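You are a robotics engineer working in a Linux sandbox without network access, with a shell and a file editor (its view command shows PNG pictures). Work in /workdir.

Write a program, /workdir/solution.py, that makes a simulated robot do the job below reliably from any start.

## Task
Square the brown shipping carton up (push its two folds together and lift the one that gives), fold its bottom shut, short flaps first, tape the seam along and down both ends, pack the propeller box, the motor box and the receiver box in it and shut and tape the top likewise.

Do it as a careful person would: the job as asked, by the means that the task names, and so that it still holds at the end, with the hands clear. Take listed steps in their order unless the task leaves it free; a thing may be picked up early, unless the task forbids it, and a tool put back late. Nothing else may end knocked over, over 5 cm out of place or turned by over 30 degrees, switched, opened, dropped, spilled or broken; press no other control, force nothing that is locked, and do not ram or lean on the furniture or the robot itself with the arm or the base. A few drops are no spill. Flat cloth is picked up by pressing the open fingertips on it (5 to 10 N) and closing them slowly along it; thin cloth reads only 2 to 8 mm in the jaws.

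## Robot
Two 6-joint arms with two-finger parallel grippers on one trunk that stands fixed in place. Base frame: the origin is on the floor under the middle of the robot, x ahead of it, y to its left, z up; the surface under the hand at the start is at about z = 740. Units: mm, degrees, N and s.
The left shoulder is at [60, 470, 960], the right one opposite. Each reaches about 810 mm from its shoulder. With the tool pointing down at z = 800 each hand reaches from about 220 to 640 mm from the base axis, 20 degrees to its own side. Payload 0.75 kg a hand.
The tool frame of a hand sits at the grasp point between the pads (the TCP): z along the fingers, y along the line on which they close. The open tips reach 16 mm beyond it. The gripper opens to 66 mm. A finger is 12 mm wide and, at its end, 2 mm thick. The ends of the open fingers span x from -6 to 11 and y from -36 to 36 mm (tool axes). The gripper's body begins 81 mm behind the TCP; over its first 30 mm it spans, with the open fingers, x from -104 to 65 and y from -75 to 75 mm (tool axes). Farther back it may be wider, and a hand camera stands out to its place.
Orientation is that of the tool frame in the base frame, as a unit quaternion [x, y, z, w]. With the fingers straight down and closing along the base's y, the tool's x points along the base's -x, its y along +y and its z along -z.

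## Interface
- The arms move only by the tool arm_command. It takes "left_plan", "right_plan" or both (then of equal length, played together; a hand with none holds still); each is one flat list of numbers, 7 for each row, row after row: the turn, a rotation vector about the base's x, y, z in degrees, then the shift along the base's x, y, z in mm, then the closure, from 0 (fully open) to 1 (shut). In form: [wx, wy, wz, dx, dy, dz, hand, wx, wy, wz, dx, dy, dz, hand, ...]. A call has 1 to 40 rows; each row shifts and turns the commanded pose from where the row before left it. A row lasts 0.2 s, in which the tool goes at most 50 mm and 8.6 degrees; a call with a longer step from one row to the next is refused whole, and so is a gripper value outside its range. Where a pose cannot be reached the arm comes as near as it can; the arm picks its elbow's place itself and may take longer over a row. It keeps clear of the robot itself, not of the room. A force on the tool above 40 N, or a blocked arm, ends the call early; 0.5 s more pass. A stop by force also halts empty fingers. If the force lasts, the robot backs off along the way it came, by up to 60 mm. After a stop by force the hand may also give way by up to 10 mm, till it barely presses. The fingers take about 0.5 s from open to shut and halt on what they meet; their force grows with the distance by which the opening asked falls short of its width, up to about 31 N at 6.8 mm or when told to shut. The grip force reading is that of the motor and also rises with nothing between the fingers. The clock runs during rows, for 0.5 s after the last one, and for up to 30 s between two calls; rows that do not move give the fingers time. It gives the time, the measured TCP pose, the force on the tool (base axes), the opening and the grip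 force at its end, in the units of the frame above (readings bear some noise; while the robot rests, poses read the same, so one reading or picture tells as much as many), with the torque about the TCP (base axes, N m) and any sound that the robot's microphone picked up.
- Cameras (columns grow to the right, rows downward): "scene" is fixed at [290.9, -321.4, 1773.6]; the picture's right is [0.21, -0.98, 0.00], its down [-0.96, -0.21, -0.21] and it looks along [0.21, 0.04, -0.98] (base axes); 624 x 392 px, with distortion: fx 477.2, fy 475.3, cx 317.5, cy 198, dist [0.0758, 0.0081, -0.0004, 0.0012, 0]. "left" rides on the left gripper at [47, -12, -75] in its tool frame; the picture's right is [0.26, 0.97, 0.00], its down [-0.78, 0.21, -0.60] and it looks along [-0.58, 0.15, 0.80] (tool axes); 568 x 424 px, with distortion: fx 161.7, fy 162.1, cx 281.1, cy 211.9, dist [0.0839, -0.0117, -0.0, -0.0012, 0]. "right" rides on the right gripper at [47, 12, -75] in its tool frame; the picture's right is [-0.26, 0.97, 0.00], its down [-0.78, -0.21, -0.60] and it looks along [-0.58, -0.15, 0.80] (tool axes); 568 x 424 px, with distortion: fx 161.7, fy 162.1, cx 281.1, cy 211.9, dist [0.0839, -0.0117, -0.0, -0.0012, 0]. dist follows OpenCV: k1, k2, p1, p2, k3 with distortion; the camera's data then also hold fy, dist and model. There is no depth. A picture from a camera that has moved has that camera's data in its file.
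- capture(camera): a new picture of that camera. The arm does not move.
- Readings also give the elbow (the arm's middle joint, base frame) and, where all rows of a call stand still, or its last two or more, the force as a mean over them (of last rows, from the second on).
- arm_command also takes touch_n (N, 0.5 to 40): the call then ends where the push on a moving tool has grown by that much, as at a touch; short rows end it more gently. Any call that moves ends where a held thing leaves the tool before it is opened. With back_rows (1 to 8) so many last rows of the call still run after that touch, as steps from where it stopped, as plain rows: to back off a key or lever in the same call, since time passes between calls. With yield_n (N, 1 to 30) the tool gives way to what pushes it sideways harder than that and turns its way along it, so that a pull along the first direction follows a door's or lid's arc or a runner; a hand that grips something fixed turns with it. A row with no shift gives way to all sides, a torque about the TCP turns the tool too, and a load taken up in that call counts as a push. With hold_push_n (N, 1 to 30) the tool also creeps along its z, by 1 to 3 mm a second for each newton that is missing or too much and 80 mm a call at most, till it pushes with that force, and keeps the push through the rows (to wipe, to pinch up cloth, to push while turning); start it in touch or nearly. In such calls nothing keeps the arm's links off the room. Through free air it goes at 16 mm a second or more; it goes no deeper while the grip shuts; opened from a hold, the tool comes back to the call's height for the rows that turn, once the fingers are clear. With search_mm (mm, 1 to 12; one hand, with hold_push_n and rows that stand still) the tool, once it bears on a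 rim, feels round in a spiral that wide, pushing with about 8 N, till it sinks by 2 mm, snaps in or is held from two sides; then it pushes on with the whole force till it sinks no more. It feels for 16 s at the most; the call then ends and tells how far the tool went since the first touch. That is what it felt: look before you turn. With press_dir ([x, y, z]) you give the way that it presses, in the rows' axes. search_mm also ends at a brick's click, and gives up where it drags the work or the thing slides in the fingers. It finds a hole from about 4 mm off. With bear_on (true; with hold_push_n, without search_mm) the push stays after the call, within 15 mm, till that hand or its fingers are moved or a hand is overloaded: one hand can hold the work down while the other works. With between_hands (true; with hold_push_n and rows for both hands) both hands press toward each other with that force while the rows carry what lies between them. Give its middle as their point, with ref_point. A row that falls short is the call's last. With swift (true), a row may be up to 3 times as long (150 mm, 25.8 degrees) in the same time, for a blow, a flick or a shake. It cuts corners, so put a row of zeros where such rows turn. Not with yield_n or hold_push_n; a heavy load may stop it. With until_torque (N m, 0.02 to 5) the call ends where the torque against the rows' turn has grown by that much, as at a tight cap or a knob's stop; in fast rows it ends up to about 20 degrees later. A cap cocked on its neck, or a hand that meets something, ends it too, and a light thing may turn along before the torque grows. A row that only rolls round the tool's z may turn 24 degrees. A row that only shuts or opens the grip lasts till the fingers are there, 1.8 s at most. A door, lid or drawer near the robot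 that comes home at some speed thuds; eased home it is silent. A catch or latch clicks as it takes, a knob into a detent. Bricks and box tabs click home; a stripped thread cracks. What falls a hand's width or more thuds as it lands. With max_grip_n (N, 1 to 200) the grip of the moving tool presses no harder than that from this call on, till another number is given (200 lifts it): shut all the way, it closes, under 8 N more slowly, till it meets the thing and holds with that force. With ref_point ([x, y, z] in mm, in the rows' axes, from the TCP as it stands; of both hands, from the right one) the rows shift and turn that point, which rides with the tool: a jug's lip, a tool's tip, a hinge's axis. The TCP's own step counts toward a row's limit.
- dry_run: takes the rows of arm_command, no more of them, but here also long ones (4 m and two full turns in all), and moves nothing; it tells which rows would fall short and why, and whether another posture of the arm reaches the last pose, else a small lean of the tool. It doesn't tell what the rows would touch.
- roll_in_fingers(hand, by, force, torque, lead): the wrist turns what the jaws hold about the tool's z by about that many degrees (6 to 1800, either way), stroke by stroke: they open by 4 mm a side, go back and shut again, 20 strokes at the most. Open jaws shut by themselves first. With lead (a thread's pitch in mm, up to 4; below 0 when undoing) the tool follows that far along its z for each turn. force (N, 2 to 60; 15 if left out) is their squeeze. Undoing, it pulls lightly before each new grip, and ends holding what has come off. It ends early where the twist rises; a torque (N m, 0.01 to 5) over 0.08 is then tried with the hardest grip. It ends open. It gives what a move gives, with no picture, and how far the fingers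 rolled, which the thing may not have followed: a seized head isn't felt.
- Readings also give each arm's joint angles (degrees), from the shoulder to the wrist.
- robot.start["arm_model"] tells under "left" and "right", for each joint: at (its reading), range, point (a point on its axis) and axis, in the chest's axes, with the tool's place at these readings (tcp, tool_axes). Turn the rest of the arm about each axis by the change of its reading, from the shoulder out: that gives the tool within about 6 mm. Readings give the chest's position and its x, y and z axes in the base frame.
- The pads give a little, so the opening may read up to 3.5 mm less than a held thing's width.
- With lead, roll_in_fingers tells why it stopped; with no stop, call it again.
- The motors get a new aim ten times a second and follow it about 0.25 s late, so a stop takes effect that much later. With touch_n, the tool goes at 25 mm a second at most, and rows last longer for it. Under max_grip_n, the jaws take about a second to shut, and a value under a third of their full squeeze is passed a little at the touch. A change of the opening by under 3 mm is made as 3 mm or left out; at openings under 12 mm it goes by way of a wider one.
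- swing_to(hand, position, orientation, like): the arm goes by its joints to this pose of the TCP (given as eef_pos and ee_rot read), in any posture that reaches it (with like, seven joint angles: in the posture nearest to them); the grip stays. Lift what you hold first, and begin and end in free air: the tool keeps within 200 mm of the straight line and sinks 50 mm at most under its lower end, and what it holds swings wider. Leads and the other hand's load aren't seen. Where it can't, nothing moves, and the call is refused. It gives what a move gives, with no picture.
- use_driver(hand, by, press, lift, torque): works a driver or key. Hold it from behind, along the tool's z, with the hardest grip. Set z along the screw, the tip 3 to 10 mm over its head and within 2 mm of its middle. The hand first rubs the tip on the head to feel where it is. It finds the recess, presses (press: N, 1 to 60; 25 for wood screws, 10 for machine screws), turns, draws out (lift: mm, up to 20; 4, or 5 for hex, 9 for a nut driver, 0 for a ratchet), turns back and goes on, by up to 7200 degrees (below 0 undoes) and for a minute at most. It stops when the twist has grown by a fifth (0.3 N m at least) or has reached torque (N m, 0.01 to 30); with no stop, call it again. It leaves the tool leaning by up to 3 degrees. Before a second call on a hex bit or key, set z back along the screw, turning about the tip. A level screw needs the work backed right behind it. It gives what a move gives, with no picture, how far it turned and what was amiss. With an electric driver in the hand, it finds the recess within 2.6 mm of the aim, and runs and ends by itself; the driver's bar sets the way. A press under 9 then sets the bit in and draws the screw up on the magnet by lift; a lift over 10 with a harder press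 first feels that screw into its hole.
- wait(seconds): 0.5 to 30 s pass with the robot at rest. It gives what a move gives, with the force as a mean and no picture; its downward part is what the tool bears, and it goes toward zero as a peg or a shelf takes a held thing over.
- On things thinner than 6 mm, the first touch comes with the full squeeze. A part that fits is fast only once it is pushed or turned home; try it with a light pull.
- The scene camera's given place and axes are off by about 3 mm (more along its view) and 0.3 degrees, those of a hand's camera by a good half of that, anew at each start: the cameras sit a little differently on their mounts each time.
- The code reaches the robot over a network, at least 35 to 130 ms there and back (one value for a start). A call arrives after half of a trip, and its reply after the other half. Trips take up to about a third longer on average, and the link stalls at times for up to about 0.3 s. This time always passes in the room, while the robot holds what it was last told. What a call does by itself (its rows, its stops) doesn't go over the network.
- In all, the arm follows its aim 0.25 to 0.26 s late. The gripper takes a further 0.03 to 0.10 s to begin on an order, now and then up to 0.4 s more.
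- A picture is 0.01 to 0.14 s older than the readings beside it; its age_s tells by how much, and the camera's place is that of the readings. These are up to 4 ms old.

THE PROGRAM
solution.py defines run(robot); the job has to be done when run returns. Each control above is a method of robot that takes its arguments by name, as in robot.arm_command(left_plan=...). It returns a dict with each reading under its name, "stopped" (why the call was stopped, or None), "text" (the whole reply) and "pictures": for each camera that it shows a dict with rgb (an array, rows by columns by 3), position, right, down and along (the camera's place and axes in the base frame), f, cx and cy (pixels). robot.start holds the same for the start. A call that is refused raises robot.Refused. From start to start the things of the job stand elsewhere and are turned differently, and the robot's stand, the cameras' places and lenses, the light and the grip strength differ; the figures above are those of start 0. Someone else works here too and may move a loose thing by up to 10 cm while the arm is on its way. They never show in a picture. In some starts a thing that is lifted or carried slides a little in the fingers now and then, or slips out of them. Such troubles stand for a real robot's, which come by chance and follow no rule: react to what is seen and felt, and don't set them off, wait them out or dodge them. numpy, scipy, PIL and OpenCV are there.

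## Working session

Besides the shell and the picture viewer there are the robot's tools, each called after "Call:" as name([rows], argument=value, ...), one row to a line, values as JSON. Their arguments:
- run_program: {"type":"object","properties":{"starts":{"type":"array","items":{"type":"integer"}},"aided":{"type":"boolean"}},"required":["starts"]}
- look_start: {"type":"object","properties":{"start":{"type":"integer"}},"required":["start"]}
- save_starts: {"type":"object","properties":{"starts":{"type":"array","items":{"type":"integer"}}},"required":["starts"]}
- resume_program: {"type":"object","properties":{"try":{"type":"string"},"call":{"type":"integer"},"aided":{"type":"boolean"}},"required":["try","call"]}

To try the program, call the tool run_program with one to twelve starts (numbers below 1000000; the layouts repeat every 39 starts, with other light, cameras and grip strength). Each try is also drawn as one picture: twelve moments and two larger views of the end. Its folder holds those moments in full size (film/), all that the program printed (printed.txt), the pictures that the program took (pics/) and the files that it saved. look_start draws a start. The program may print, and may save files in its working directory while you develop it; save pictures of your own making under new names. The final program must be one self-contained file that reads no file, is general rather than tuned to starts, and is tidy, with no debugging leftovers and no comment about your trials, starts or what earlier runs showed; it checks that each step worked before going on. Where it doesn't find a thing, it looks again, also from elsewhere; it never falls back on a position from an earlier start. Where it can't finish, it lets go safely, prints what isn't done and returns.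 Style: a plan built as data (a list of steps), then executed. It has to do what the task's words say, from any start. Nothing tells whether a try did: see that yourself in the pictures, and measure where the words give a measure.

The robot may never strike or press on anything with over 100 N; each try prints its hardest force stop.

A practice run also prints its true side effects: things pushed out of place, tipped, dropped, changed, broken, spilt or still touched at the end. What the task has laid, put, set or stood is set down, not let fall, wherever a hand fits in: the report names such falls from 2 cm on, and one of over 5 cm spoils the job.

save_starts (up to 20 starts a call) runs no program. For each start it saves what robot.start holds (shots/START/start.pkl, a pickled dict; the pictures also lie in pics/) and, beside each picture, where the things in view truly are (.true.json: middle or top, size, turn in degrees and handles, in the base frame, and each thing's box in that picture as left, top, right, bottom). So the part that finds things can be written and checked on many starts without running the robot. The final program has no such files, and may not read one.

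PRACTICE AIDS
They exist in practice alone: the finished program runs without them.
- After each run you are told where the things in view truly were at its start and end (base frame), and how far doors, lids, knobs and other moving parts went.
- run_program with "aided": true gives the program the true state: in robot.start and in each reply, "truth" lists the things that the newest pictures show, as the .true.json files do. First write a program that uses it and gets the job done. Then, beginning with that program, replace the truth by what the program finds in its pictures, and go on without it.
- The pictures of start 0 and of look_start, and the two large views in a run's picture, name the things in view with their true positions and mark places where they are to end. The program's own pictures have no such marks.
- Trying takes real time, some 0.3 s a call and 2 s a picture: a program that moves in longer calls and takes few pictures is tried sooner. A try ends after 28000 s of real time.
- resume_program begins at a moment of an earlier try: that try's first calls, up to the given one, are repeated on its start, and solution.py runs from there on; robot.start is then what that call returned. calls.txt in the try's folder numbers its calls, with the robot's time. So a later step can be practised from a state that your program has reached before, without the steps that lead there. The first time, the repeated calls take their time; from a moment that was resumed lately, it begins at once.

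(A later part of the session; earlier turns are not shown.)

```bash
    def see_carton(self, spread=(20, 20, 8, 10, 8, 8, 8, 8)):
        for view in self.views(None, "right", CARTON_LOOKOUTS):
            fit = find_carton(view, self.carton, spread, self.upright)
            print('   carton', fit.values, round(fit.share, 2))  #D
            if fit.share > 0.5:
                self.carton = fit.values
                return fit.values
        raise Trouble("the carton does not stand as it should")

    def see_box(self, name, hand, *first):
        for view in chain(first, self.views(hand, "left", BOX_LOOKOUTS)):
            place, share = find_box(BOXES[name], view, self.boxes.get(name))
            print('   box', name, place, round(share, 2), [self.robot.truth.get(name, {}).get(k) for k in ('centre', 'yaw')])  #D
            if share > 0.5:
                self.boxes[name] = place
                return place
        raise Trouble(f"the {name} is not in sight")

    def see_gun(self, hand, *first):
        for view in chain(first, self.views(hand, "right", GUN_LOOKOUTS)):
            place, share = find_gun(view)
            print('   gun', place, round(share, 2), [self.robot.truth.get('red tape gun', {}).get(k) for k in ('centre', 'yaw')])  #D
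            if share > 0.4:
                self.gun = place
                return place
        raise Trouble("the tape gun is not in sight")

    def calibrate(self):
        """Show the flat carton to all cameras, to learn how far the readings of the joints are off."""
        body, eyes = self.body, self.eyes
        body.go(**AWAY, by_joints=True, within=99)
        flat, scene = self.see_blank(), eyes.look()
        middle = at(flat, TABLE) + SHORT / 2 * heading(flat[2])
        shots = {hand: [] for hand in HANDS}
        for left, right in zip(*(survey_poses(hand, middle, eyes.mounts[hand][1][:, 2]) for hand in HANDS)):
            body.go(left=left, right=right, by_joints=True, within=99)
            for hand in HANDS:
                shots[hand].append((eyes.look(hand), body[hand].q))
        eyes.calibrate(scene, shots, flat)

    def survey(self):
        body, eyes = self.body, self.eyes
        body.go(left=lookout(*BOX_LOOKOUTS[0]), right=lookout(*GUN_LOOKOUTS[0]), by_joints=True, within=99)
        left, right = eyes.look("left"), eyes.look("right")
        body.go(**AWAY, by_joints=True, within=99)
        scene = eyes.look()
        near, side = np.transpose([table_edges(view) for view in (scene, left, right)])
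        self.edges, self.leaflet = (np.median(near), min(side[:2])), find_leaflet(scene)
        self.ahead = np.clip(self.edges[0] - 260, 0, 40)
        print('   edges', near, side, 'leaflet', self.leaflet)  #D
        self.see_blank()
        self.see_gun(None, right, scene)
        for name in BOXES:
            self.see_box(name, None, scene, left)

'''+s[s.index('    # ------------------------------------------------------------ boxes'):]
open('dev/job.py','w').write(s)
edit('dev/core.py',[('from itertools','from contextlib import suppress\nfrom itertools')])
edit('dev/job.py',[
('''        """Take a box up with the left hand. Returns the hand's lean and where along the box it holds."""
        body, size = self.body, BOXES[name].size
''','''        """Take a box up with the left hand."""
        body, size = self.body, BOXES[name].size
        if name not in self.boxes:
            self.see_box(name, None)
'''),
('''        del self.boxes[name]
        body.move(left=(p + 70 * Z,), speed=18)
        return grip

    def release(self, name):
        """Let go of a box that has been set down, and lift the hand off it."""
        body = self.body
''','''        self.held = name, grip
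        del self.boxes[name]
        body.move(left=(p + 70 * Z,), speed=18)

    def release(self):
        """Let go of a box that has been set down, and lift the hand off it."""
        body, (name, _) = self.body, self.held
'''),
('''        self.loads["left"] = []
        body.move(left=body.shift("left", 70 * Z), speed=18)

    def park(self, name):
        """Set a box down at the table's left end, clear of the work."""
        body, size = self.body, BOXES[name].size
        grip = self.pick(name, PLAIN_GRIPS)
        (near, side), solids = self.edges, self.obstacles()
''','''        self.unload("left")
        body.move(left=body.shift("left", 70 * Z), speed=18)

    def set_down(self):
        """Set the box in the hand down at the table's left end, clear of the work."""
        body, (name, grip) = self.body, self.held
        size, (near, side), solids = BOXES[name].size, self.edges, self.obstacles()
'''),
('''        self.boxes[name] = place
        self.release(name)

    def clear_table(self):
        for name in sorted(self.boxes, key=lambda name: norm(at(self.boxes[name], 960) - SHOULDER["left"])):
            self.park(name)
        self.withdraw("left")
''','''        self.release()
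        self.boxes[name] = place
        self.parked.add(name)

    def park(self, name):
        self.pick(name, PLAIN_GRIPS)
        self.set_down()

    def clear_table(self):
        for name in BOXES.keys() - self.boxes.keys():
            self.see_box(name, None)
        for name in sorted(BOXES.keys() - self.parked, key=lambda name: norm(at(self.boxes[name], 960) - SHOULDER["left"])):
            self.park(name)

    def table_clear(self):
        self.withdraw("left")
        for name in BOXES:
            if self.see_box(name, None)[1] < min(self.edges[1] - 40, 290) - 25:
                self.parked.discard(name)
        return len(self.parked) == len(BOXES)
'''),
('''        self.release(name)
        body.move(left=way[0], speed=20)
        self.robot.tr('left'); print('   ', self.robot.truth.get(name))  #D
''','''        self.release()
        body.move(left=way[0], speed=20)

    def packed(self, name):
        """Whether the box's colour shows inside the carton."""
        self.withdraw("left")
        kind, (x, y, yaw) = BOXES[name], self.see_carton()[:3]
        inside = (abs((MAP - [x, y]) @ turn(Z * yaw)[:2, :2]) < [LONG / 2, SHORT / 2]).all(2)
        coloured = tint(self.eyes.look().plan(TABLE + 60), kind.hue) > kind.faintest + 0.05
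        print('    packed', (coloured & inside).sum() * CELL ** 2 / (kind.size[0] * kind.size[1]), self.robot.truth.get(name))  #D
        return (coloured & inside).sum() * CELL ** 2 > 0.25 * kind.size[0] * kind.size[1]
'''),
('''        body, goal = self.body, self.station("flat")
''','''        self.carton = None
        body, goal = self.body, self.station("flat")
'''),
('''        front = flap_grip(hinge + self.FRONT_AT * u + 2 * h, axes, -1, front_bend, self.FRONT_FAN, self.REACH)
        back = flap_grip(hinge + (self.BACK_AT - SHORT) * u + across + 5 * h, axes, 1, back_bend, self.BACK_FAN, self.REACH)
''','''        front = flap_grip(hinge + FRONT_AT * u + 2 * h, axes, -1, front_bend, FRONT_FAN, PINCH)
        back = flap_grip(hinge + (BACK_AT - SHORT) * u + across + 5 * h, axes, 1, back_bend, BACK_FAN, PINCH)
'''),
('''def flap_grip(hinge''','''# Where along the carton the hands pinch its long bottom flaps, how far from the crease, and how they are fanned there.
BACK_AT, FRONT_AT, PINCH, BACK_FAN, FRONT_FAN = 175, 88, 78, 4, 28


def flap_grip(hinge'''),
('''    def catch_flap(self):
        body = self.body
        flat = self.see_blank()
        origin, axes = at(flat, TABLE), carton_axes(flat[2])
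''','''    def catch_flap(self):
        """Hold the flat carton down, and get a finger under the flap of the wall that lies uppermost."""
        body = self.body
        origin, axes = at(self.flat, TABLE), carton_axes(self.flat[2])
'''),
("origin + self.BACK_AT * u","origin + BACK_AT * u"),
("62, self.BACK_FAN, 0)","62, BACK_FAN, 0)"),
("62, self.BACK_FAN, self.REACH)","62, BACK_FAN, PINCH)"),
('''speed=4)
        self.robot.tr('right')
''','''speed=4)
'''),
('''speed=9)
            self.robot.tr('right')
''','''speed=9)
'''),
('''        self.robot.tr('right', 'scene')
''','''        self.robot.tr()  #D
'''),
('''    def pull_open(self):
        body = self.body
''','''    def pull_open(self):
        """Raise the carton by that flap, take the opposite one, draw the walls apart and stand it on end."""
        body = self.body
'''),
('''        self.robot.tr('left')
        stages''','''        if min(body[hand].width for hand in HANDS) < 1.5:
            raise Trouble("the hands do not hold both flaps")
        stages'''),
('''speed=12)
            self.robot.tr()
        body.move(left=(None, None, 0.5), right=(None, None, 0.5), hold=3)
''','''speed=12)
            self.robot.tr()  #D
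        self.carton = A([375 + self.ahead / 2, -50, -131, 66, 0, 0, -23, 0])
        body.move(left=(None, None, 0.5), right=(None, None, 0.5), hold=3)
'''),
('''        body.go(**AWAY, by_joints=True, within=99)
        self.robot.tr()

    def see_carton(self, guess, spread=(20, 20, 8, 10, 8, 8, 8, 8)):
        fit = match(lambda values: standing(values, self.upright), guess, spread, [(self.eyes.look(), 0, 0)], windows=(20, 14, 10, 6, 4, 3, 2))
        print('   carton', fit.values, round(fit.share, 2)); match.share = fit.share
        self.carton = fit.values
        return fit.values
''','''        body.go(**AWAY, by_joints=True, within=99)

    def stands(self):
        guess = A([375, -50, -131, 60, 0, 0, -23, 0.0]) if self.carton is None else self.carton
        fit = find_carton(self.eyes.look(), guess, (20, 20, 8, 10, 8, 8, 8, 8), False)
        print('   stands', fit.values, round(fit.share, 2))  #D
        self.carton = fit.values if fit.share > 0.55 else None
        return self.carton is not None
'''),
('''    def push_folds(self, guess=(375, -50, -131, 66, 0, 0, -23, 0)):
        body, end, goal = self.body, self.station("short flaps") + 36 * Z, 137
        self.see_carton(guess + self.ahead / 2 * np.eye(8)[0])
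        for attempt''','''    def push_folds(self):
        """Push the two folds together, past square, till the carton springs back to square."""
        body, end, goal = self.body, self.station("short flaps") + 36 * Z, 137
        for attempt'''),
('''            body.move(**{hand: [stage[hand] for stage in stages] for hand in HANDS}, speed=8)
            self.robot.tr()
''','''            body.move(**together(stages), speed=8)
            self.robot.tr()  #D
'''),
('''            self.robot.tr()
            goal += (91.5 - self.see_carton(A([*end[:2], end[2] - 35, 88, *self.carton[4:]]))[3]) / 0.9
        body.go(**AWAY, by_joints=True, within=99)

    def fold_short(self, goal=160):
        body = self.body
        x, y, yaw, _, *flaps = self.carton
        middle = A([x, y, TABLE + HINGE_LONG + (0 if self.upright else FLAP)])
        ways = {}
''','''            self.carton[:4] = *end[:2], end[2] - 35, 88
            self.carton = find_carton(self.eyes.look(), self.carton, (20, 20, 8, 10, 8, 8, 8, 8), False).values
            print('   pushed', self.carton)  #D
            goal = min(goal + 91.5 - self.carton[3], 141)
        self.withdraw(*HANDS)

    def square(self):
        return 86 < self.see_carton()[3] < 98

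    # ------------------------------------------------------------ flaps

    def fold_short(self):
        """Bend both short flaps in so far that they spring back to about level."""
        body, yaw, middle = self.body, self.carton[2], self.rim_middle() - HINGE_LONG * Z
        ways = {}
'''),
("(130, 55, 15), (goal, 55, 2))","(130, 55, 15), (160, 55, 2))"),
('''        self.robot.tr()
        body.move(**{hand: [way[8][:3] + (way[8][3] / 2,), way[7][:3] + (NO_PUSH,), way[6][:3], (way[6][0] + 75 * Z,)] for hand, way in ways.items()}, speed=14)
        self.carton[[5, 7]] = 90
        self.withdraw(*HANDS)
        self.robot.tr()
        self.see_carton(self.carton)
''','''        self.robot.tr()  #D
        if body.lag(*HANDS) < 16:
            self.carton[[5, 7]] = 90
        body.move(**{hand: [(*way[8][:3], way[8][3] / 2), (*way[7][:3], NO_PUSH), way[6][:3], (way[6][0] + 75 * Z,)]
                     for hand, way in ways.items()}, speed=14)

    def short_flaps_down(self):
        return self.square() and min(self.carton[[5, 7]]) > 72
'''),
('''        body = self.body
        height, bend = TABLE + 2 * HINGE_LONG + (0 if self.upright else FLAP), -self.carton[6]
''','''        body, goal, height, bend = self.body, self.station(station), self.rim_middle()[2], -self.carton[6]
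        if bend < -20 or (norm(self.carton[:2] - goal[:2]) < 12 and abs(self.carton[2] - goal[2]) < 3.5):
            return
'''),
('''        goal = self.station(station)
        places = np.linspace(self.carton[:3], goal, 5)''','''        places = np.linspace(self.carton[:3], goal, 5)'''),
('''        print('   fan', fan)
''',''),
('''speed=16)
        self.robot.tr()
        body.move(right=(None, None, 0.3), hold=2)''','''speed=16)
        body.move(right=(None, None, 0.3), hold=2)'''),
('''        self.withdraw("right")
        self.see_carton(self.carton)
        self.robot.tr()

    def fold_long(self):
        body = self.body
        x, y, yaw, _, front, _, back, _ = self.carton
        rim_middle = A([x, y, TABLE + 2 * HINGE_LONG + (0 if self.upright else FLAP)])
''','''        if apart(self.see_carton(), goal) > 25:
            raise Trouble("the carton did not follow the hand")

    def fold_long(self):
        """Fold the long flaps down; the left hand stays on them."""
        body, rim_middle, (yaw, _, front, _, back, _) = self.body, self.rim_middle(), self.carton[2:]
'''),
])
s=open('dev/job.py').read()
i=s.index('        brace = left(0, -14, 0)'); j=s.index('    def feel_gun')
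s=s[:i]+'''        if min(front, back) > 82:
            hold = left(90, 97, 0)
            self.travel(left=(hold[0] + 40 * Z, *hold[1:3]))
            body.move(left=[hold, (None, None, None, -13 * Z)], speed=9)
            return
        brace, start = left(0, -14, 0), right(back - 14, 66, 0)
        self.travel(left=(brace[0] - 40 * across, *brace[1:3]), right=(start[0] + 25 * unit(across + Z * (back > 0)), *start[1:3]))
        body.go(left=(brace[0] - 6 * across,), right=start, speed=20)
        body.move(left=brace, right=right(back - 3, 66, 0), speed=5)
        steps = [(back + 15, 66, 2.5), (back + 30, 66, 4.5)] * (back < 0)
        steps += [step for step in ((35, 64, 5.5), (55, 62, 6), (75, 59, 6.5), (90, 57, 7)) if step[0] > back - 5]
        for part in filter(None, (steps[:3], steps[3:])):
            body.move(left=[left(0, -14, force * cs(bend)[0]) for bend, _, force in part], right=[right(*step) for step in part], speed=9)
        hook, steps = right(90, 57, 10), [(15, 70, 2.5), (30, 70, 5), (45, 72, 5.5), (58, 80, 5), (70, 89, 4.5), (81, 95, 4.5), (90, 97, 5)]
        reach = np.interp(front, *np.transpose(steps)[:2])
        clear = [left(0, 90, 0)] * (front > 20)
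        body.move(left=[(brace[0] - 22 * across,), *clear, left(front - 14, reach, 0)], right=hook, speed=14)
        steps = [(front, reach, 0)] + [step for step in steps if step[0] > front - 3]
        for part in filter(None, (steps[:3], steps[3:5], steps[5:])):
            body.move(left=[left(*step) for step in part],
                      right=[(*hook[:3], hook[3] - force * cs(bend)[0] * across) for bend, _, force in part], speed=9)
            self.robot.tr()  #D
            if body.lag("left") > 22 + 99 * self.robot.fake:
                raise Trouble("the long flaps jam")
        body.move(left=(None, None, None, -13 * Z), right=(None, None, None, NO_PUSH))
        body.move(right=body.shift("right", 80 * Z + 40 * across), speed=20)
        self.carton[4:] = 90
        self.top[:2] = self.see_carton((8, 8, 3, 2, 0, 0, 0, 0))[:2]

    # ------------------------------------------------------------ taping

    def take_gun(self):
        body, arm = self.body, self.body["right"]
        for _ in range(4):
            place = self.gun
            over = easy_gun_way(place)[0]
            self.travel(right=(*over, 0), within=5)
            if apart(place, self.see_gun("right")) < 20 and norm(arm.p - over[0]) < 20:
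                break
        else:
            raise Trouble("the tape gun does not lie still")
        way = easy_gun_way(self.gun)
        body.go(right=way[0], speed=12)
        body.go(right=way[1], speed=12)
        body.move(right=(None, None, 1), hold=4)
        if not 17 < arm.width < 30:
            raise Trouble("the fingers missed the gun's handle")
        arm.weight, arm.point = (-GUN_TOOL.T @ GUN_GRIP, 6 * Z), GUN_TOOL.T @ (ROLLER - GUN_GRIP)
        self.loads["right"], self.slip = [placed(GUN, -GUN_TOOL.T @ GUN_GRIP, GUN_TOOL.T)], np.zeros(6)
        self.gun_home = self.gun_home or (self.gun, way)
        body.move(right=way[2:], speed=9)
        self.feel_gun()

'''+s[j:]
i=s.index('    def roll(self')
s=s[:i].replace("        self.robot.gun(p, axes, slip, share)\n","        self.robot.gun(p, axes, slip, share)  #D\n")+'''    def roll(self, way):
        """Lead the roller along a way, keeping it on the seam."""
        for step in way:
            self.body.move(right=self.roller_at(*step), speed=8)
            self.drift -= 0.6 * (self.feel_gun() - self.top) @ heading(self.carton[2] + 90)

    def tape(self):
        """Up the far end, along the seam and down the near end in one stroke, while the left hand holds the carton."""
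        body, along, across, self.drift = self.body, heading(self.carton[2]), heading(self.carton[2] + 90), 0
        p, R, *_ = self.roller_at(-160, -43, 88)
        self.travel(right=(p + 130 * across + 40 * Z, R))
        body.go(right=(p,), speed=20, within=3)
        self.feel_gun()
        body.go(right=self.roller_at(-146, -43, 88), speed=8)
        self.roll(START_WALL)
        aside = -66 * across - 30 * along
        body.move(left=[body.shift("left", *step) for step in (
            (0, None, NO_PUSH), (18 * Z,), (18 * Z + aside,), (aside,), (aside, None, -14 * Z))], speed=14)
        self.roll(SEAM + END_WALL)
        for step in CUT:
            self.roll([step])
            if body.heard[-1:] == ["snap"]:
                break
        p, R, *_ = self.roller_at(160, 50, 50)
        body.move(right=[self.roller_at(160, -30, 55), (p, R), (p + 130 * across + 20 * Z,)], speed=14)
        body.move(left=[body.shift("left", 0, None, NO_PUSH), body.shift("left", 60 * Z + aside / 2)], speed=20)

    def return_gun(self):
        body, (place, way) = self.body, self.gun_home
        self.travel(right=way[-1])
        body.move(right=way[-2:0:-1], speed=9)
        self.unload("right")
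        self.gun, self.gun_home = place, None
        body.move(right=(None, None, 0.2), hold=3)
        body.move(right=way[0], speed=15)

    def sealed(self):
        """Whether the long flaps stay shut and the tape shows along the seam and down both ends."""
        if min(self.see_carton()[[4, 6]]) < 78:
            return False
        top, along, across = self.rim_middle() + BOARD * Z, heading(self.carton[2]), heading(self.carton[2] + 90)
        shares = [taped(self.eyes.look(), top - 110 * along, along, across, 220)]
        for hand, side in SIDE.items():
            edge = top + side * (LONG / 2 + BOARD) * along
            seen = []
            for pose in wall_lookouts(hand, self.eyes.mounts[hand], edge - 25 * Z, side * along, self.obstacles())[:9:4]:
                if min(shares) > 0.7 and max(seen, default=0) <= 0.7:
                    self.travel(**{hand: (*pose, 0)}, within=99)
                    seen.append(taped(self.eyes.look(hand), edge - 14 * Z, -Z, across, 20))
            shares.append(max(seen, default=1))
            self.withdraw(hand)
        print('    sealed', shares, self.robot.truth.get('red tape gun'))  #D
        return min(shares) > 0.7

    # ------------------------------------------------------------ turning over

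    def turn_over(self):
        """Lift the carton between both hands, roll it over and set it down on its bottom."""
        body, place = self.body, self.carton[:3]
        station, end = self.station("turning"), self.station("packing")
        self.travel(**wall_grips(place, 856, 0, gap=40))
        body.go(**wall_grips(place, 856, 0, gap=6), speed=12)
        body.move(**together([wall_grips(place, 856, 0), wall_grips(place, 856, 0, 10)]), speed=3, hold=1)
        if body.lag(*HANDS) > 14 + 99 * self.robot.fake:
            raise Trouble("the carton is not between the hands")
        body.move(**together([wall_grips(place, 885, 0, 10), wall_grips(station, 930, 0, 10)]), speed=14)
        body.move(**together([wall_grips(station, 930, roll, 10) for roll in range(15, 181, 15)]), speed=16)
        self.robot.tr()  #D
        self.upright, self.carton = True, A([*end, 180 - self.carton[3], 0, 0, 0, 0])
        body.move(**together([wall_grips(end, 840, 180, 10), wall_grips(end, 813, 180, 10)]), speed=10)
        body.move(**together([wall_grips(end, 813, 180), wall_grips(end, 822, 180, gap=40)]), speed=10)

    def turned(self):
        return self.square() and self.upright

    def spread_flaps(self):
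        """Bend the long top flaps outward, to make way for the hand."""
        body, yaw, stages = self.body, self.carton[2], []
        for bend, reach, lean in ((-20, 68, 28), (-4, 68, 26), (13, 68, 24), (30, 66, 20), (45, 64, 16), (62, 62, 14)):
            k, s = cs(bend)
            stages.append({})
            for hand, side in SIDE.items():
                outward = -side * heading(yaw + 90)
                normal, R = s * Z - k * outward, leaning(-outward, lean, np.cross(outward, Z))
                tip = self.rim_middle() + BOARD * Z + SHORT / 2 * outward + reach * (k * Z + s * outward)
                push = -np.clip(bend / 30, 0, 1) * 330 / reach * normal
                stages[-1][hand] = tip + 6 * abs(R[:, 0] @ normal) * normal - R @ [3.5, 0, TIP], R, 0, push
        self.travel(**{hand: (p + 45 * Z, R, 0) for hand, (p, R, *_) in stages[0].items()})
        body.go(**stages[0], speed=15)
        body.move(**together(stages[1:]), speed=9, hold=3)
        body.move(**{hand: [(*stages[3][hand][:3], NO_PUSH), stages[1][hand], (stages[1][hand][0] + 45 * Z,)] for hand in HANDS}, speed=14)
        self.carton[[4, 6]] = -31

    def flaps_spread(self):
        return max(self.see_carton()[[4, 6]]) < -18


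# ---------------------------------------------------------------- the plan

# A stage is a list of steps and a check, each given as a method of Job with its arguments.
# A stage without a check is made of steps that raise Trouble where they fail.
Stage = namedtuple("Stage", "title steps check")
SHORT_FLAPS = [(Job.slide, "short flaps"), (Job.fold_short,)]
SEAL = [(Job.slide, "seam"), (Job.fold_long,), (Job.take_gun,), (Job.tape,), (Job.return_gun,)]
PLAN = [
    Stage("calibrate the arms", [(Job.calibrate,)], None),
    Stage("find the things", [(Job.survey,)], None),
    Stage("set the boxes aside", [(Job.clear_table,)], (Job.table_clear,)),
    Stage("open the flat carton", [(Job.place_blank,), (Job.catch_flap,), (Job.pull_open,)], (Job.stands,)),
    Stage("square the carton up", [(Job.push_folds,)], (Job.square,)),
    Stage("fold the bottom's short flaps", [(Job.resquare,), *SHORT_FLAPS], (Job.short_flaps_down,)),
    Stage("shut and tape the bottom", SEAL, (Job.sealed,)),
    Stage("turn the carton over", [(Job.turn_over,)], (Job.turned,)),
    Stage("spread the top's long flaps", [(Job.spread_flaps,)], (Job.flaps_spread,)),
    *(Stage(f"pack the {name}", [(Job.slide, "packing"), (Job.pack, name)], (Job.packed, name)) for name in PACKING),
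    Stage("fold the top's short flaps", SHORT_FLAPS, (Job.short_flaps_down,)),
    Stage("shut and tape the top", SEAL, (Job.sealed,)),
]
TRIES = 4


def perform(job, stage):
    """Do a stage till its check holds, TRIES times at most."""
    def call(method, *arguments):
        print('==', method.__name__, *arguments)  #D
        return method(job, *arguments)

    troubled = False
    for _ in range(TRIES):
        try:
            if troubled:
                job.recover()
                if stage.check and call(*stage.check):
                    return True
            troubled = False
            for step in stage.steps:
                call(*step)
            if not stage.check or call(*stage.check):
                return True
            print(f"{stage.title}: it did not work")
        except (Trouble, job.robot.Refused) as trouble:
            print(f"{stage.title}: {trouble}")
            troubled = True
    return False


def run(robot):
    job = Job(robot)
    for index, stage in enumerate(PLAN):
        if not perform(job, stage):
            with suppress(Trouble, robot.Refused):
                job.recover()
            print("Not done:", "; ".join(left.title for left in PLAN[index:]))
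            return
        print("Done:", stage.title)
'''
s=s.replace('''    def square(self):''','''    def resquare(self):
        if self.carton[3] < 86:
            self.push_folds()

    def square(self):''')
s=s.replace('print(\'   drag\', hand, _, grip, pull, inverse(hand, p, R), inverse(hand, end, end_axes))  #D','print(\'   drag\', hand, _, grip, pull)  #D')
open('dev/job.py','w').write(s)

s=open('dev/rig.py').read()
i=s.index('def play('); j=s.index('def draw(')
s=s[:i]+'''def play(robot,first=0,last=99,state=None,after=(),before=()):
    """stages first..last of the plan; extra steps are functions of the job"""
    import job as J
    if not isinstance(robot,Fake): sys.stdout=open('log.txt','w',buffering=1)
    if state:
        job=pickle.load(open('/workdir/runs/'+state,'rb')); rb=Count(robot,job.robot); job.robot=job.body.robot=job.eyes.robot=rb
    else: rb=Count(robot); job=J.Job(rb)
    Count.job=job
    try:
        for f in before: f(job)
        for i,st in list(enumerate(J.PLAN))[first:last+1]:
            print('####',i,st.title)
            if not J.perform(job,st):
                print('FAILED',st.title); job.recover(); return job
            if not isinstance(robot,Fake): pickle.dump(job,open(f'{i}_{rb.n}.pkl','wb'))
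        for f in after: f(job)
        print('ALL DONE')
    except Exception: print('CRASH',traceback.format_exc()[-900:])
    return job
'''+s[j:]
s=s.replace("s.truth={}; s.note(s.start)","s.truth={}; s.note(s.start); s.fake=isinstance(robot,Fake)")
s=s.replace("        if isinstance(s.r,Fake): return s.truth\n","        if s.fake or not s.truth: return s.truth\n")
s=s.replace("'pick' in names or 'park' in names or 'pack' in names","{'pick','park','pack','set_down'}&set(names)")
s=s.replace("    Refused=ValueError","    Refused=KeyboardInterrupt")
open('dev/rig.py','w').write(s)
E
cat > /tmp/f.py <<'E'
"""offline run on a layout with perfect sight: f.py start [last stage]"""
import sys; sys.path.insert(0,'/workdir/dev')
from rig import *; from job import *
import lay, job, eye
n=int(sys.argv[1]); T=lay.load(n); F=Fake(n); V=View(F.start['pictures']['scene'])
pl=lambda k:A([*T[k]['centre'][:2],T[k]['yaw']],float)
def blank_(s):
    if s.flat is None: s.flat=pl('c') if 'c' in T else find_blank(V)
    s.withdraw(*HANDS); return s.flat
Job.see_blank=blank_
Job.see_box=lambda s,name,*v:s.boxes.setdefault(name,pl(name))
def sg(s,*v):
    if s.gun is None: s.gun=pl('red tape gun') if 'red tape gun' in T else A([460,-560,10.])
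    return s.gun
Job.see_gun=sg
def fc(v,g,*a):
    g=g.copy()
    if g[3]==88: g[3]=91
    return Fit(g,1,0,0)
job.find_carton=fc; job.taped=lambda *a:1; job.tint=lambda p,h:np.ones(p.shape[:2]); job.TRIES=1
Eyes.calibrate=lambda *a:None
job.match_gun=lambda v,p,x,*a:(x,1)
job.table_edges=lambda v:eye.table_edges(V)
if job.find_leaflet(V) is not None: F.clear=skin(leaflet(job.find_leaflet(V))[:,:]*1,16)[:0]; F.leaf=leaflet(job.find_leaflet(V))
F.clear=None
play(F,0,int(sys.argv[2]) if sys.argv[2:] else 99)
E
python3 - <<'E'
s=open('/workdir/dev/rig.py').read()
s=s.replace("999 if s.clear is None else lib.gap(both,s.clear)]","s.leafgap(np.vstack([a,b]))]")
s=s.replace("    def fat(s):","""    def leafgap(s,P):
        import eye; j=Count.job; L=getattr(s,'leaf',None)
        if L is None: return 999
        for h in HANDS:
            if j.loads[h]: P=np.vstack([P,eye.skin(eye.placed(j.loads[h][0],*forward(h,s.q[h])),20)])
        n=-unit(L[0,3]); u=unit(L[0,1]); w=(P-L[0,0])@u; d=(P-L[0,0])@n; d=d[(w>-5)&(w<435)&(P[:,2]<1015)]
        return d.min() if len(d) else 999
    def fat(s):""")
open('/workdir/dev/rig.py','w').write(s)
E
time python3 /tmp/f.py 9 > /tmp/f9.txt; grep -v -E "^\[|hh|  ro " /tmp/f9.txt | tail -70 | tr '\n' ';' | cut -c1-2500
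```

```text
#### 0 calibrate the arms;== calibrate;#### 1 find the things;== survey;   edges [200. 200. 200.] [400. 400. 400.] leaflet [ 666. -184.  -91.];#### 2 set the boxes aside;== clear_table;== table_clear;#### 3 open the flat carton;== place_blank;== catch_flap;== pull_open;== stands;   stands [ 375.  -50. -131.   66.    0.    0.  -23.    0.] 1;#### 4 square the carton up;== push_folds;   pushed [ 352.   30. -130.   91.    0.    0.  -23.    0.];== square;   carton [ 352.   30. -130.   91.    0.    0.  -23.    0.] 1;#### 5 fold the bottom's short flaps;== resquare;== slide short flaps;== fold_short;== short_flaps_down;   carton [ 352.   30. -130.   91.    0.    0.  -23.    0.] 1;fold the bottom's short flaps: it did not work;FAILED fold the bottom's short flaps;
real	0m3.424s
user	0m3.451s
sys	0m0.073s
```

```bash
cd /workdir; ls; ls dev; wc -l dev/core.py dev/eye.py dev/job.py dev/rig.py; cat dev/rig.py; cat /tmp/f.py; cat /tmp/all.sh
```

```text
dev
pics
runs
shots
solution.py
start0
v
L
TL
V
__pycache__
core.py
crop.py
eye.py
eye_080.py
fric.py
geo.py
gun.py
job.py
job_066.py
job_067.py
job_069.py
job_075.py
job_080.py
lay.py
lib.py
mo.py
mont.py
ortho.py
plan.py
rig.py
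tp.py
  273 dev/core.py
  547 dev/eye.py
  952 dev/job.py
  124 dev/rig.py
 1896 total
"""dev harness: logging, truth, resume, fake robot"""
import sys, os, pickle, traceback, time; sys.path.insert(0,'/workdir/dev')
import core
from core import *
import lib
np.set_printoptions(precision=1, suppress=True, linewidth=170)
def log(self,reply,plans):
    out=f"[{self.robot.n} {reply['time_s']:.0f}s] {(reply['stopped'] or '')[:60]}{','.join(self.heard)}{[(k[:22],v) for k,v in reply.items() if 'reach' in k or 'short' in k] or ''}"
    for h in plans:
        a=self[h]; i=lambda v:' '.join('%.0f'%x for x in v)
        out+=f" {h[0].upper()} p[{i(a.p)}] e[{i(a.p-a.goal[0])}] r[{i(rotvec(a.R@a.goal[1].T))}] F[{i(a.force)}] w{a.width:.0f}"
    print(out.replace('-0 ','0 ').replace('-0]','0]'))
Body.log=log
class Count:
    def __init__(s,robot,n=0): s.r=robot; s.n=n; s.start=robot.start; s.Refused=robot.Refused; s.truth={}; s.note(s.start); s.fake=isinstance(robot,Fake)
    def note(s,r):
        for t in r.get('truth',[]) or []: s.truth[t['name'].replace('brown shipping carton','c').strip()]=t
    def __getattr__(s,k):
        if k.startswith('__'): raise AttributeError(k)
        def f(**kw):
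            s.n+=1; r=getattr(s.r,k)(**kw); s.note(r)
            if k!='arm_command' and r.get('heard'): print('    HEARD',k,r['heard'])
            return r
        return f
    def __reduce__(s): return (int,(s.n,))
    def tr(s,*cams):
        if s.fake or not s.truth: return s.truth
        s.truth={}
        for c in cams or ('scene',): s.capture(camera=c)
        c=s.truth.get('c',{}); sh=lambda k:''.join(w[0] for w in k.split()).upper().replace('F','f',1) if k.startswith('front') else ''.join(w[0] for w in k.split()).upper()
        an={k[2:]:t['now'] for k,t in s.truth.items() if 'now' in t}
        print('    truth',*[c[k] for k in ('centre','yaw','tilt') if k in c],' '.join(f'{sh(k)}={v:.0f}' for k,v in sorted(an.items(),key=lambda kv:kv[0].split()[1:]+[kv[0]]) if abs(v)>1.5))
        g=s.truth.get('red tape gun'); job=getattr(Count,'job',None)
        if g and job and g['centre'][2]>790:
            import mo,job as J; a=job.body['right']; c,G=mo.guntruth(g,a.R@J.GUN_TOOL.T); ro=c+G@J.ROLLER; loc=''
            if hasattr(job,'top'): t=heading(job.carton[2]); loc=A([t,np.cross(Z,t),Z])@(ro-job.top)
            print('    roller',ro.round(),loc,'psi %.0f'%math.degrees(math.atan2(-G[2,0],G[2,1])),'cant %.0f'%math.degrees(G[2,2]),'tcp',(G.T@(a.p-c)).round(),'slip',rotvec(G.T@a.R@J.GUN_TOOL.T).round())
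        for k in s.truth:
            if not k.startswith('c') and k not in ('red tape gun','leaflet','motor box','propeller box','receiver box'): print('    ',s.truth[k])
        return s.truth
    def gun(s,p,axes,slip,share):
        import mo,job as J; job=Count.job; t=heading(job.carton[2]); B=A([t,np.cross(Z,t),Z]); top=getattr(job,'top',Z); out='      ro %s slip %s %.2f'%((B@(p+axes@J.ROLLER-top)).round(),slip.round(),share)
        g=s.truth.pop('red tape gun',None); c=s.truth.get('c')
        if g and c and not isinstance(s.r,Fake):
            cc,G=mo.guntruth(g,axes); t=heading(c['yaw']); B=A([t,np.cross(Z,t),Z]); top=at(A(c['centre'])+86.75*B[1]*(-1 if job.upright else 1),top[2]); B=B*(-1 if job.upright else 1); B[2]=Z
            out+=' true %s psi %.0f cant %.0f'%((B@(cc+G@J.ROLLER-top)).round(),math.degrees(math.atan2(-G[2,0],G[2,1])),math.degrees(G[2,2]))
        print(out.replace('. ',' ').replace('.]',']'))
class Fake:
    Refused=KeyboardInterrupt
    def __init__(s,start):
        s.start=pickle.load(open(f'/workdir/shots/{start}/start.pkl','rb')); s.t=0
        import lay; s.start['truth']=list(lay.load(start).values())
        s.q={h:Arm(h,s.start).q for h in HANDS}; s.cmd={h:forward(h,s.q[h]-SAG) for h in HANDS}; s.w={h:66 for h in HANDS}; s.clear=None
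        s.HP={h:{} for h in HANDS}
    def pts(s,h):
        w=int(s.w[h]/11+.5)*11
        if w not in s.HP[h]: s.HP[h][w]=lib.handpts(h,w)
        p,R=forward(h,s.q[h]); P=s.HP[h][w]; return p+P@R.T,P[:,2]<-12
    def leafgap(s,P):
        import eye; j=Count.job; L=getattr(s,'leaf',None)
        if L is None: return 999
        for h in HANDS:
            if j.loads[h]: P=np.vstack([P,eye.skin(eye.placed(j.loads[h][0],*forward(h,s.q[h])),20)])
        n=-unit(L[0,3]); u=unit(L[0,1]); w=(P-L[0,0])@u; d=(P-L[0,0])@n; d=d[(w>-5)&(w<435)&(P[:,2]<1015)]
        return d.min() if len(d) else 999
    def fat(s):
        names=[f.name for f in traceback.extract_stack()]; return s.boxw() if {'pick','park','pack','set_down'}&set(names) else 23. if {'take_gun','tape','return_gun'}&set(names) else 0
    def boxw(s):
        import eye; f=sys._getframe()
        while 'name' not in f.f_locals or f.f_locals['name'] not in eye.BOXES: f=f.f_back
        return eye.BOXES[f.f_locals['name']].size[1]-2.
    def reply(s):
        r={'stopped':None,'time_s':s.t,'pictures':s.start['pictures']}
        for h in HANDS:
            p,R=forward(h,s.q[h]); j=s.q[h]*([-1,1,1,-1,1,-1] if h=='left' else 1)
            r.update({h+'_eef_pos':p,h+'_ee_rot':Rotation.from_matrix(R).as_quat(),h+'_width':max(s.w[h],3. if not s.fat() else s.fat()),h+'_wrist_force':[0,0,0],h+'_joint angles':np.insert(j,2,0)})
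        return r
    def arm_command(s,**kw):
        pl={h:A(kw[h+'_plan']).reshape(-1,7) for h in HANDS if h+'_plan' in kw}; m=[999]*4; q6={h:999 for h in pl}
        for i in range(len(next(iter(pl.values())))):
            for h,P in pl.items():
                r=P[i]; assert norm(r[:3])<8.6 and norm(r[3:6])<50,r
                p,R=s.cmd[h]; s.cmd[h]=(p+r[3:6],turn(r[:3])@R); q=inverse(h,*s.cmd[h],s.q[h]); assert q is not None
                q=q+SAG; d=q-s.q[h]; s.q[h]=s.q[h]+np.sign(d)*np.maximum(abs(d)-FRICTION,0); s.w[h]=66*(1-r[6]); q6[h]=min(q6[h],abs(q[4]))
            (a,ua),(b,ub)=s.pts('left'),s.pts('right'); both=np.vstack([a[ua],b[ub]])
            c=[lib.gap(a,b),np.maximum(both[:,0]-172,both[:,2]-835).min(),both[:,2].min()-740,s.leafgap(np.vstack([a,b]))]
            m=np.minimum(m,c); s.t+=.2
        s.t+=.6
        print('        hh %.0f plat %.0f tab %.0f thing %.0f'%tuple(m),*[f'{h[0]}{s.q[h].round().astype(int)} q6>{q6[h]:.0f}' for h in pl])
        return s.reply()
    def capture(s,camera): return s.reply()
    def wait(s,seconds): s.t+=seconds; return s.reply()
def play(robot,first=0,last=99,state=None,after=(),before=()):
    """stages first..last of the plan; extra steps are functions of the job"""
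    import job as J
    if not isinstance(robot,Fake): sys.stdout=open('log.txt','w',buffering=1)
    if state:
        job=pickle.load(open('/workdir/runs/'+state,'rb')); rb=Count(robot,job.robot); job.robot=job.body.robot=job.eyes.robot=rb
    else: rb=Count(robot); job=J.Job(rb)
    Count.job=job
    try:
        for f in before: f(job)
        for i,st in list(enumerate(J.PLAN))[first:last+1]:
            print('####',i,st.title)
            if not J.perform(job,st):
                print('FAILED',st.title); job.recover(); return job
            if not isinstance(robot,Fake): pickle.dump(job,open(f'{i}_{rb.n}.pkl','wb'))
        for f in after: f(job)
        print('ALL DONE')
    except Exception: print('CRASH',traceback.format_exc()[-900:])
    return job
def draw(view,solids,error=np.zeros(6),found=None,sc=2):
    import eye
    im=cv2.resize(np.clip(view.rgb,0,255).astype(np.uint8)[:,:,::-1],None,fx=sc,fy=sc,interpolation=cv2.INTER_CUBIC)
    i,w,r=eye.rim(solids,4); P=np.einsum('ni,nij->nj',w,solids[i]); o=view.place+error[:3]
    ok=(eye.entry(solids,o,P-o)>0.995)&((P-o)@view.axes[:,2]>.4*norm(P-o,axis=1))
    for u in view.pixels(P[ok],error): cv2.circle(im,tuple(int(x) for x in (u+.5)*sc),0,(255,0,0),1)
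    if found is not None:
        for u in found[1]: cv2.circle(im,tuple(int(x) for x in (u+.5)*sc),2,(0,0,255),-1)
    return im
def things(path):
    import json
    d=json.load(open(path)); d=d['things'] if isinstance(d,dict) else d
    return {t['name'].replace('brown shipping carton','c').strip():t for t in d}
"""offline run on a layout with perfect sight: f.py start [last stage]"""
import sys; sys.path.insert(0,'/workdir/dev')
from rig import *; from job import *
import lay, job, eye
n=int(sys.argv[1]); T=lay.load(n); F=Fake(n); V=View(F.start['pictures']['scene'])
pl=lambda k:A([*T[k]['centre'][:2],T[k]['yaw']],float)
def blank_(s):
    if s.flat is None: s.flat=pl('c') if 'c' in T else find_blank(V)
    s.withdraw(*HANDS); return s.flat
Job.see_blank=blank_
Job.see_box=lambda s,name,*v:s.boxes.setdefault(name,pl(name))
def sg(s,*v):
    if s.gun is None: s.gun=pl('red tape gun') if 'red tape gun' in T else A([460,-560,10.])
    return s.gun
Job.see_gun=sg
def fc(v,g,*a):
    g=g.copy()
    if g[3]==88: g[3]=91
    return Fit(g,1,0,0)
job.find_carton=fc; job.taped=lambda *a:1; job.tint=lambda p,h:np.ones(p.shape[:2]); job.TRIES=1
Eyes.calibrate=lambda *a:None
job.match_gun=lambda v,p,x,*a:(x,1)
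job.table_edges=lambda v:eye.table_edges(V)
if job.find_leaflet(V) is not None: F.clear=skin(leaflet(job.find_leaflet(V))[:,:]*1,16)[:0]; F.leaf=leaflet(job.find_leaflet(V))
F.clear=None
play(F,0,int(sys.argv[2]) if sys.argv[2:] else 99)
echo ${S:-$(seq 0 38)} | tr " " "\n" | xargs -P2 -I{} sh -c "python3 /tmp/f.py {} $1 > /tmp/f{}.txt 2>&1"
for s in ${S:-$(seq 0 38)}; do awk -v s=$s '/^==/{st=$2} /hh /{ if($2<hh||!n){hh=$2;hs=st}; if($4<pl||!n){pl=$4;ps=st}; n++} /Trouble|Error/{e=$0; es=st} /^\[/{t=$2} END{print s, "hh",hh,hs,"plat",pl,ps,t,es,e}' /tmp/f$s.txt; done | cut -c1-170
```

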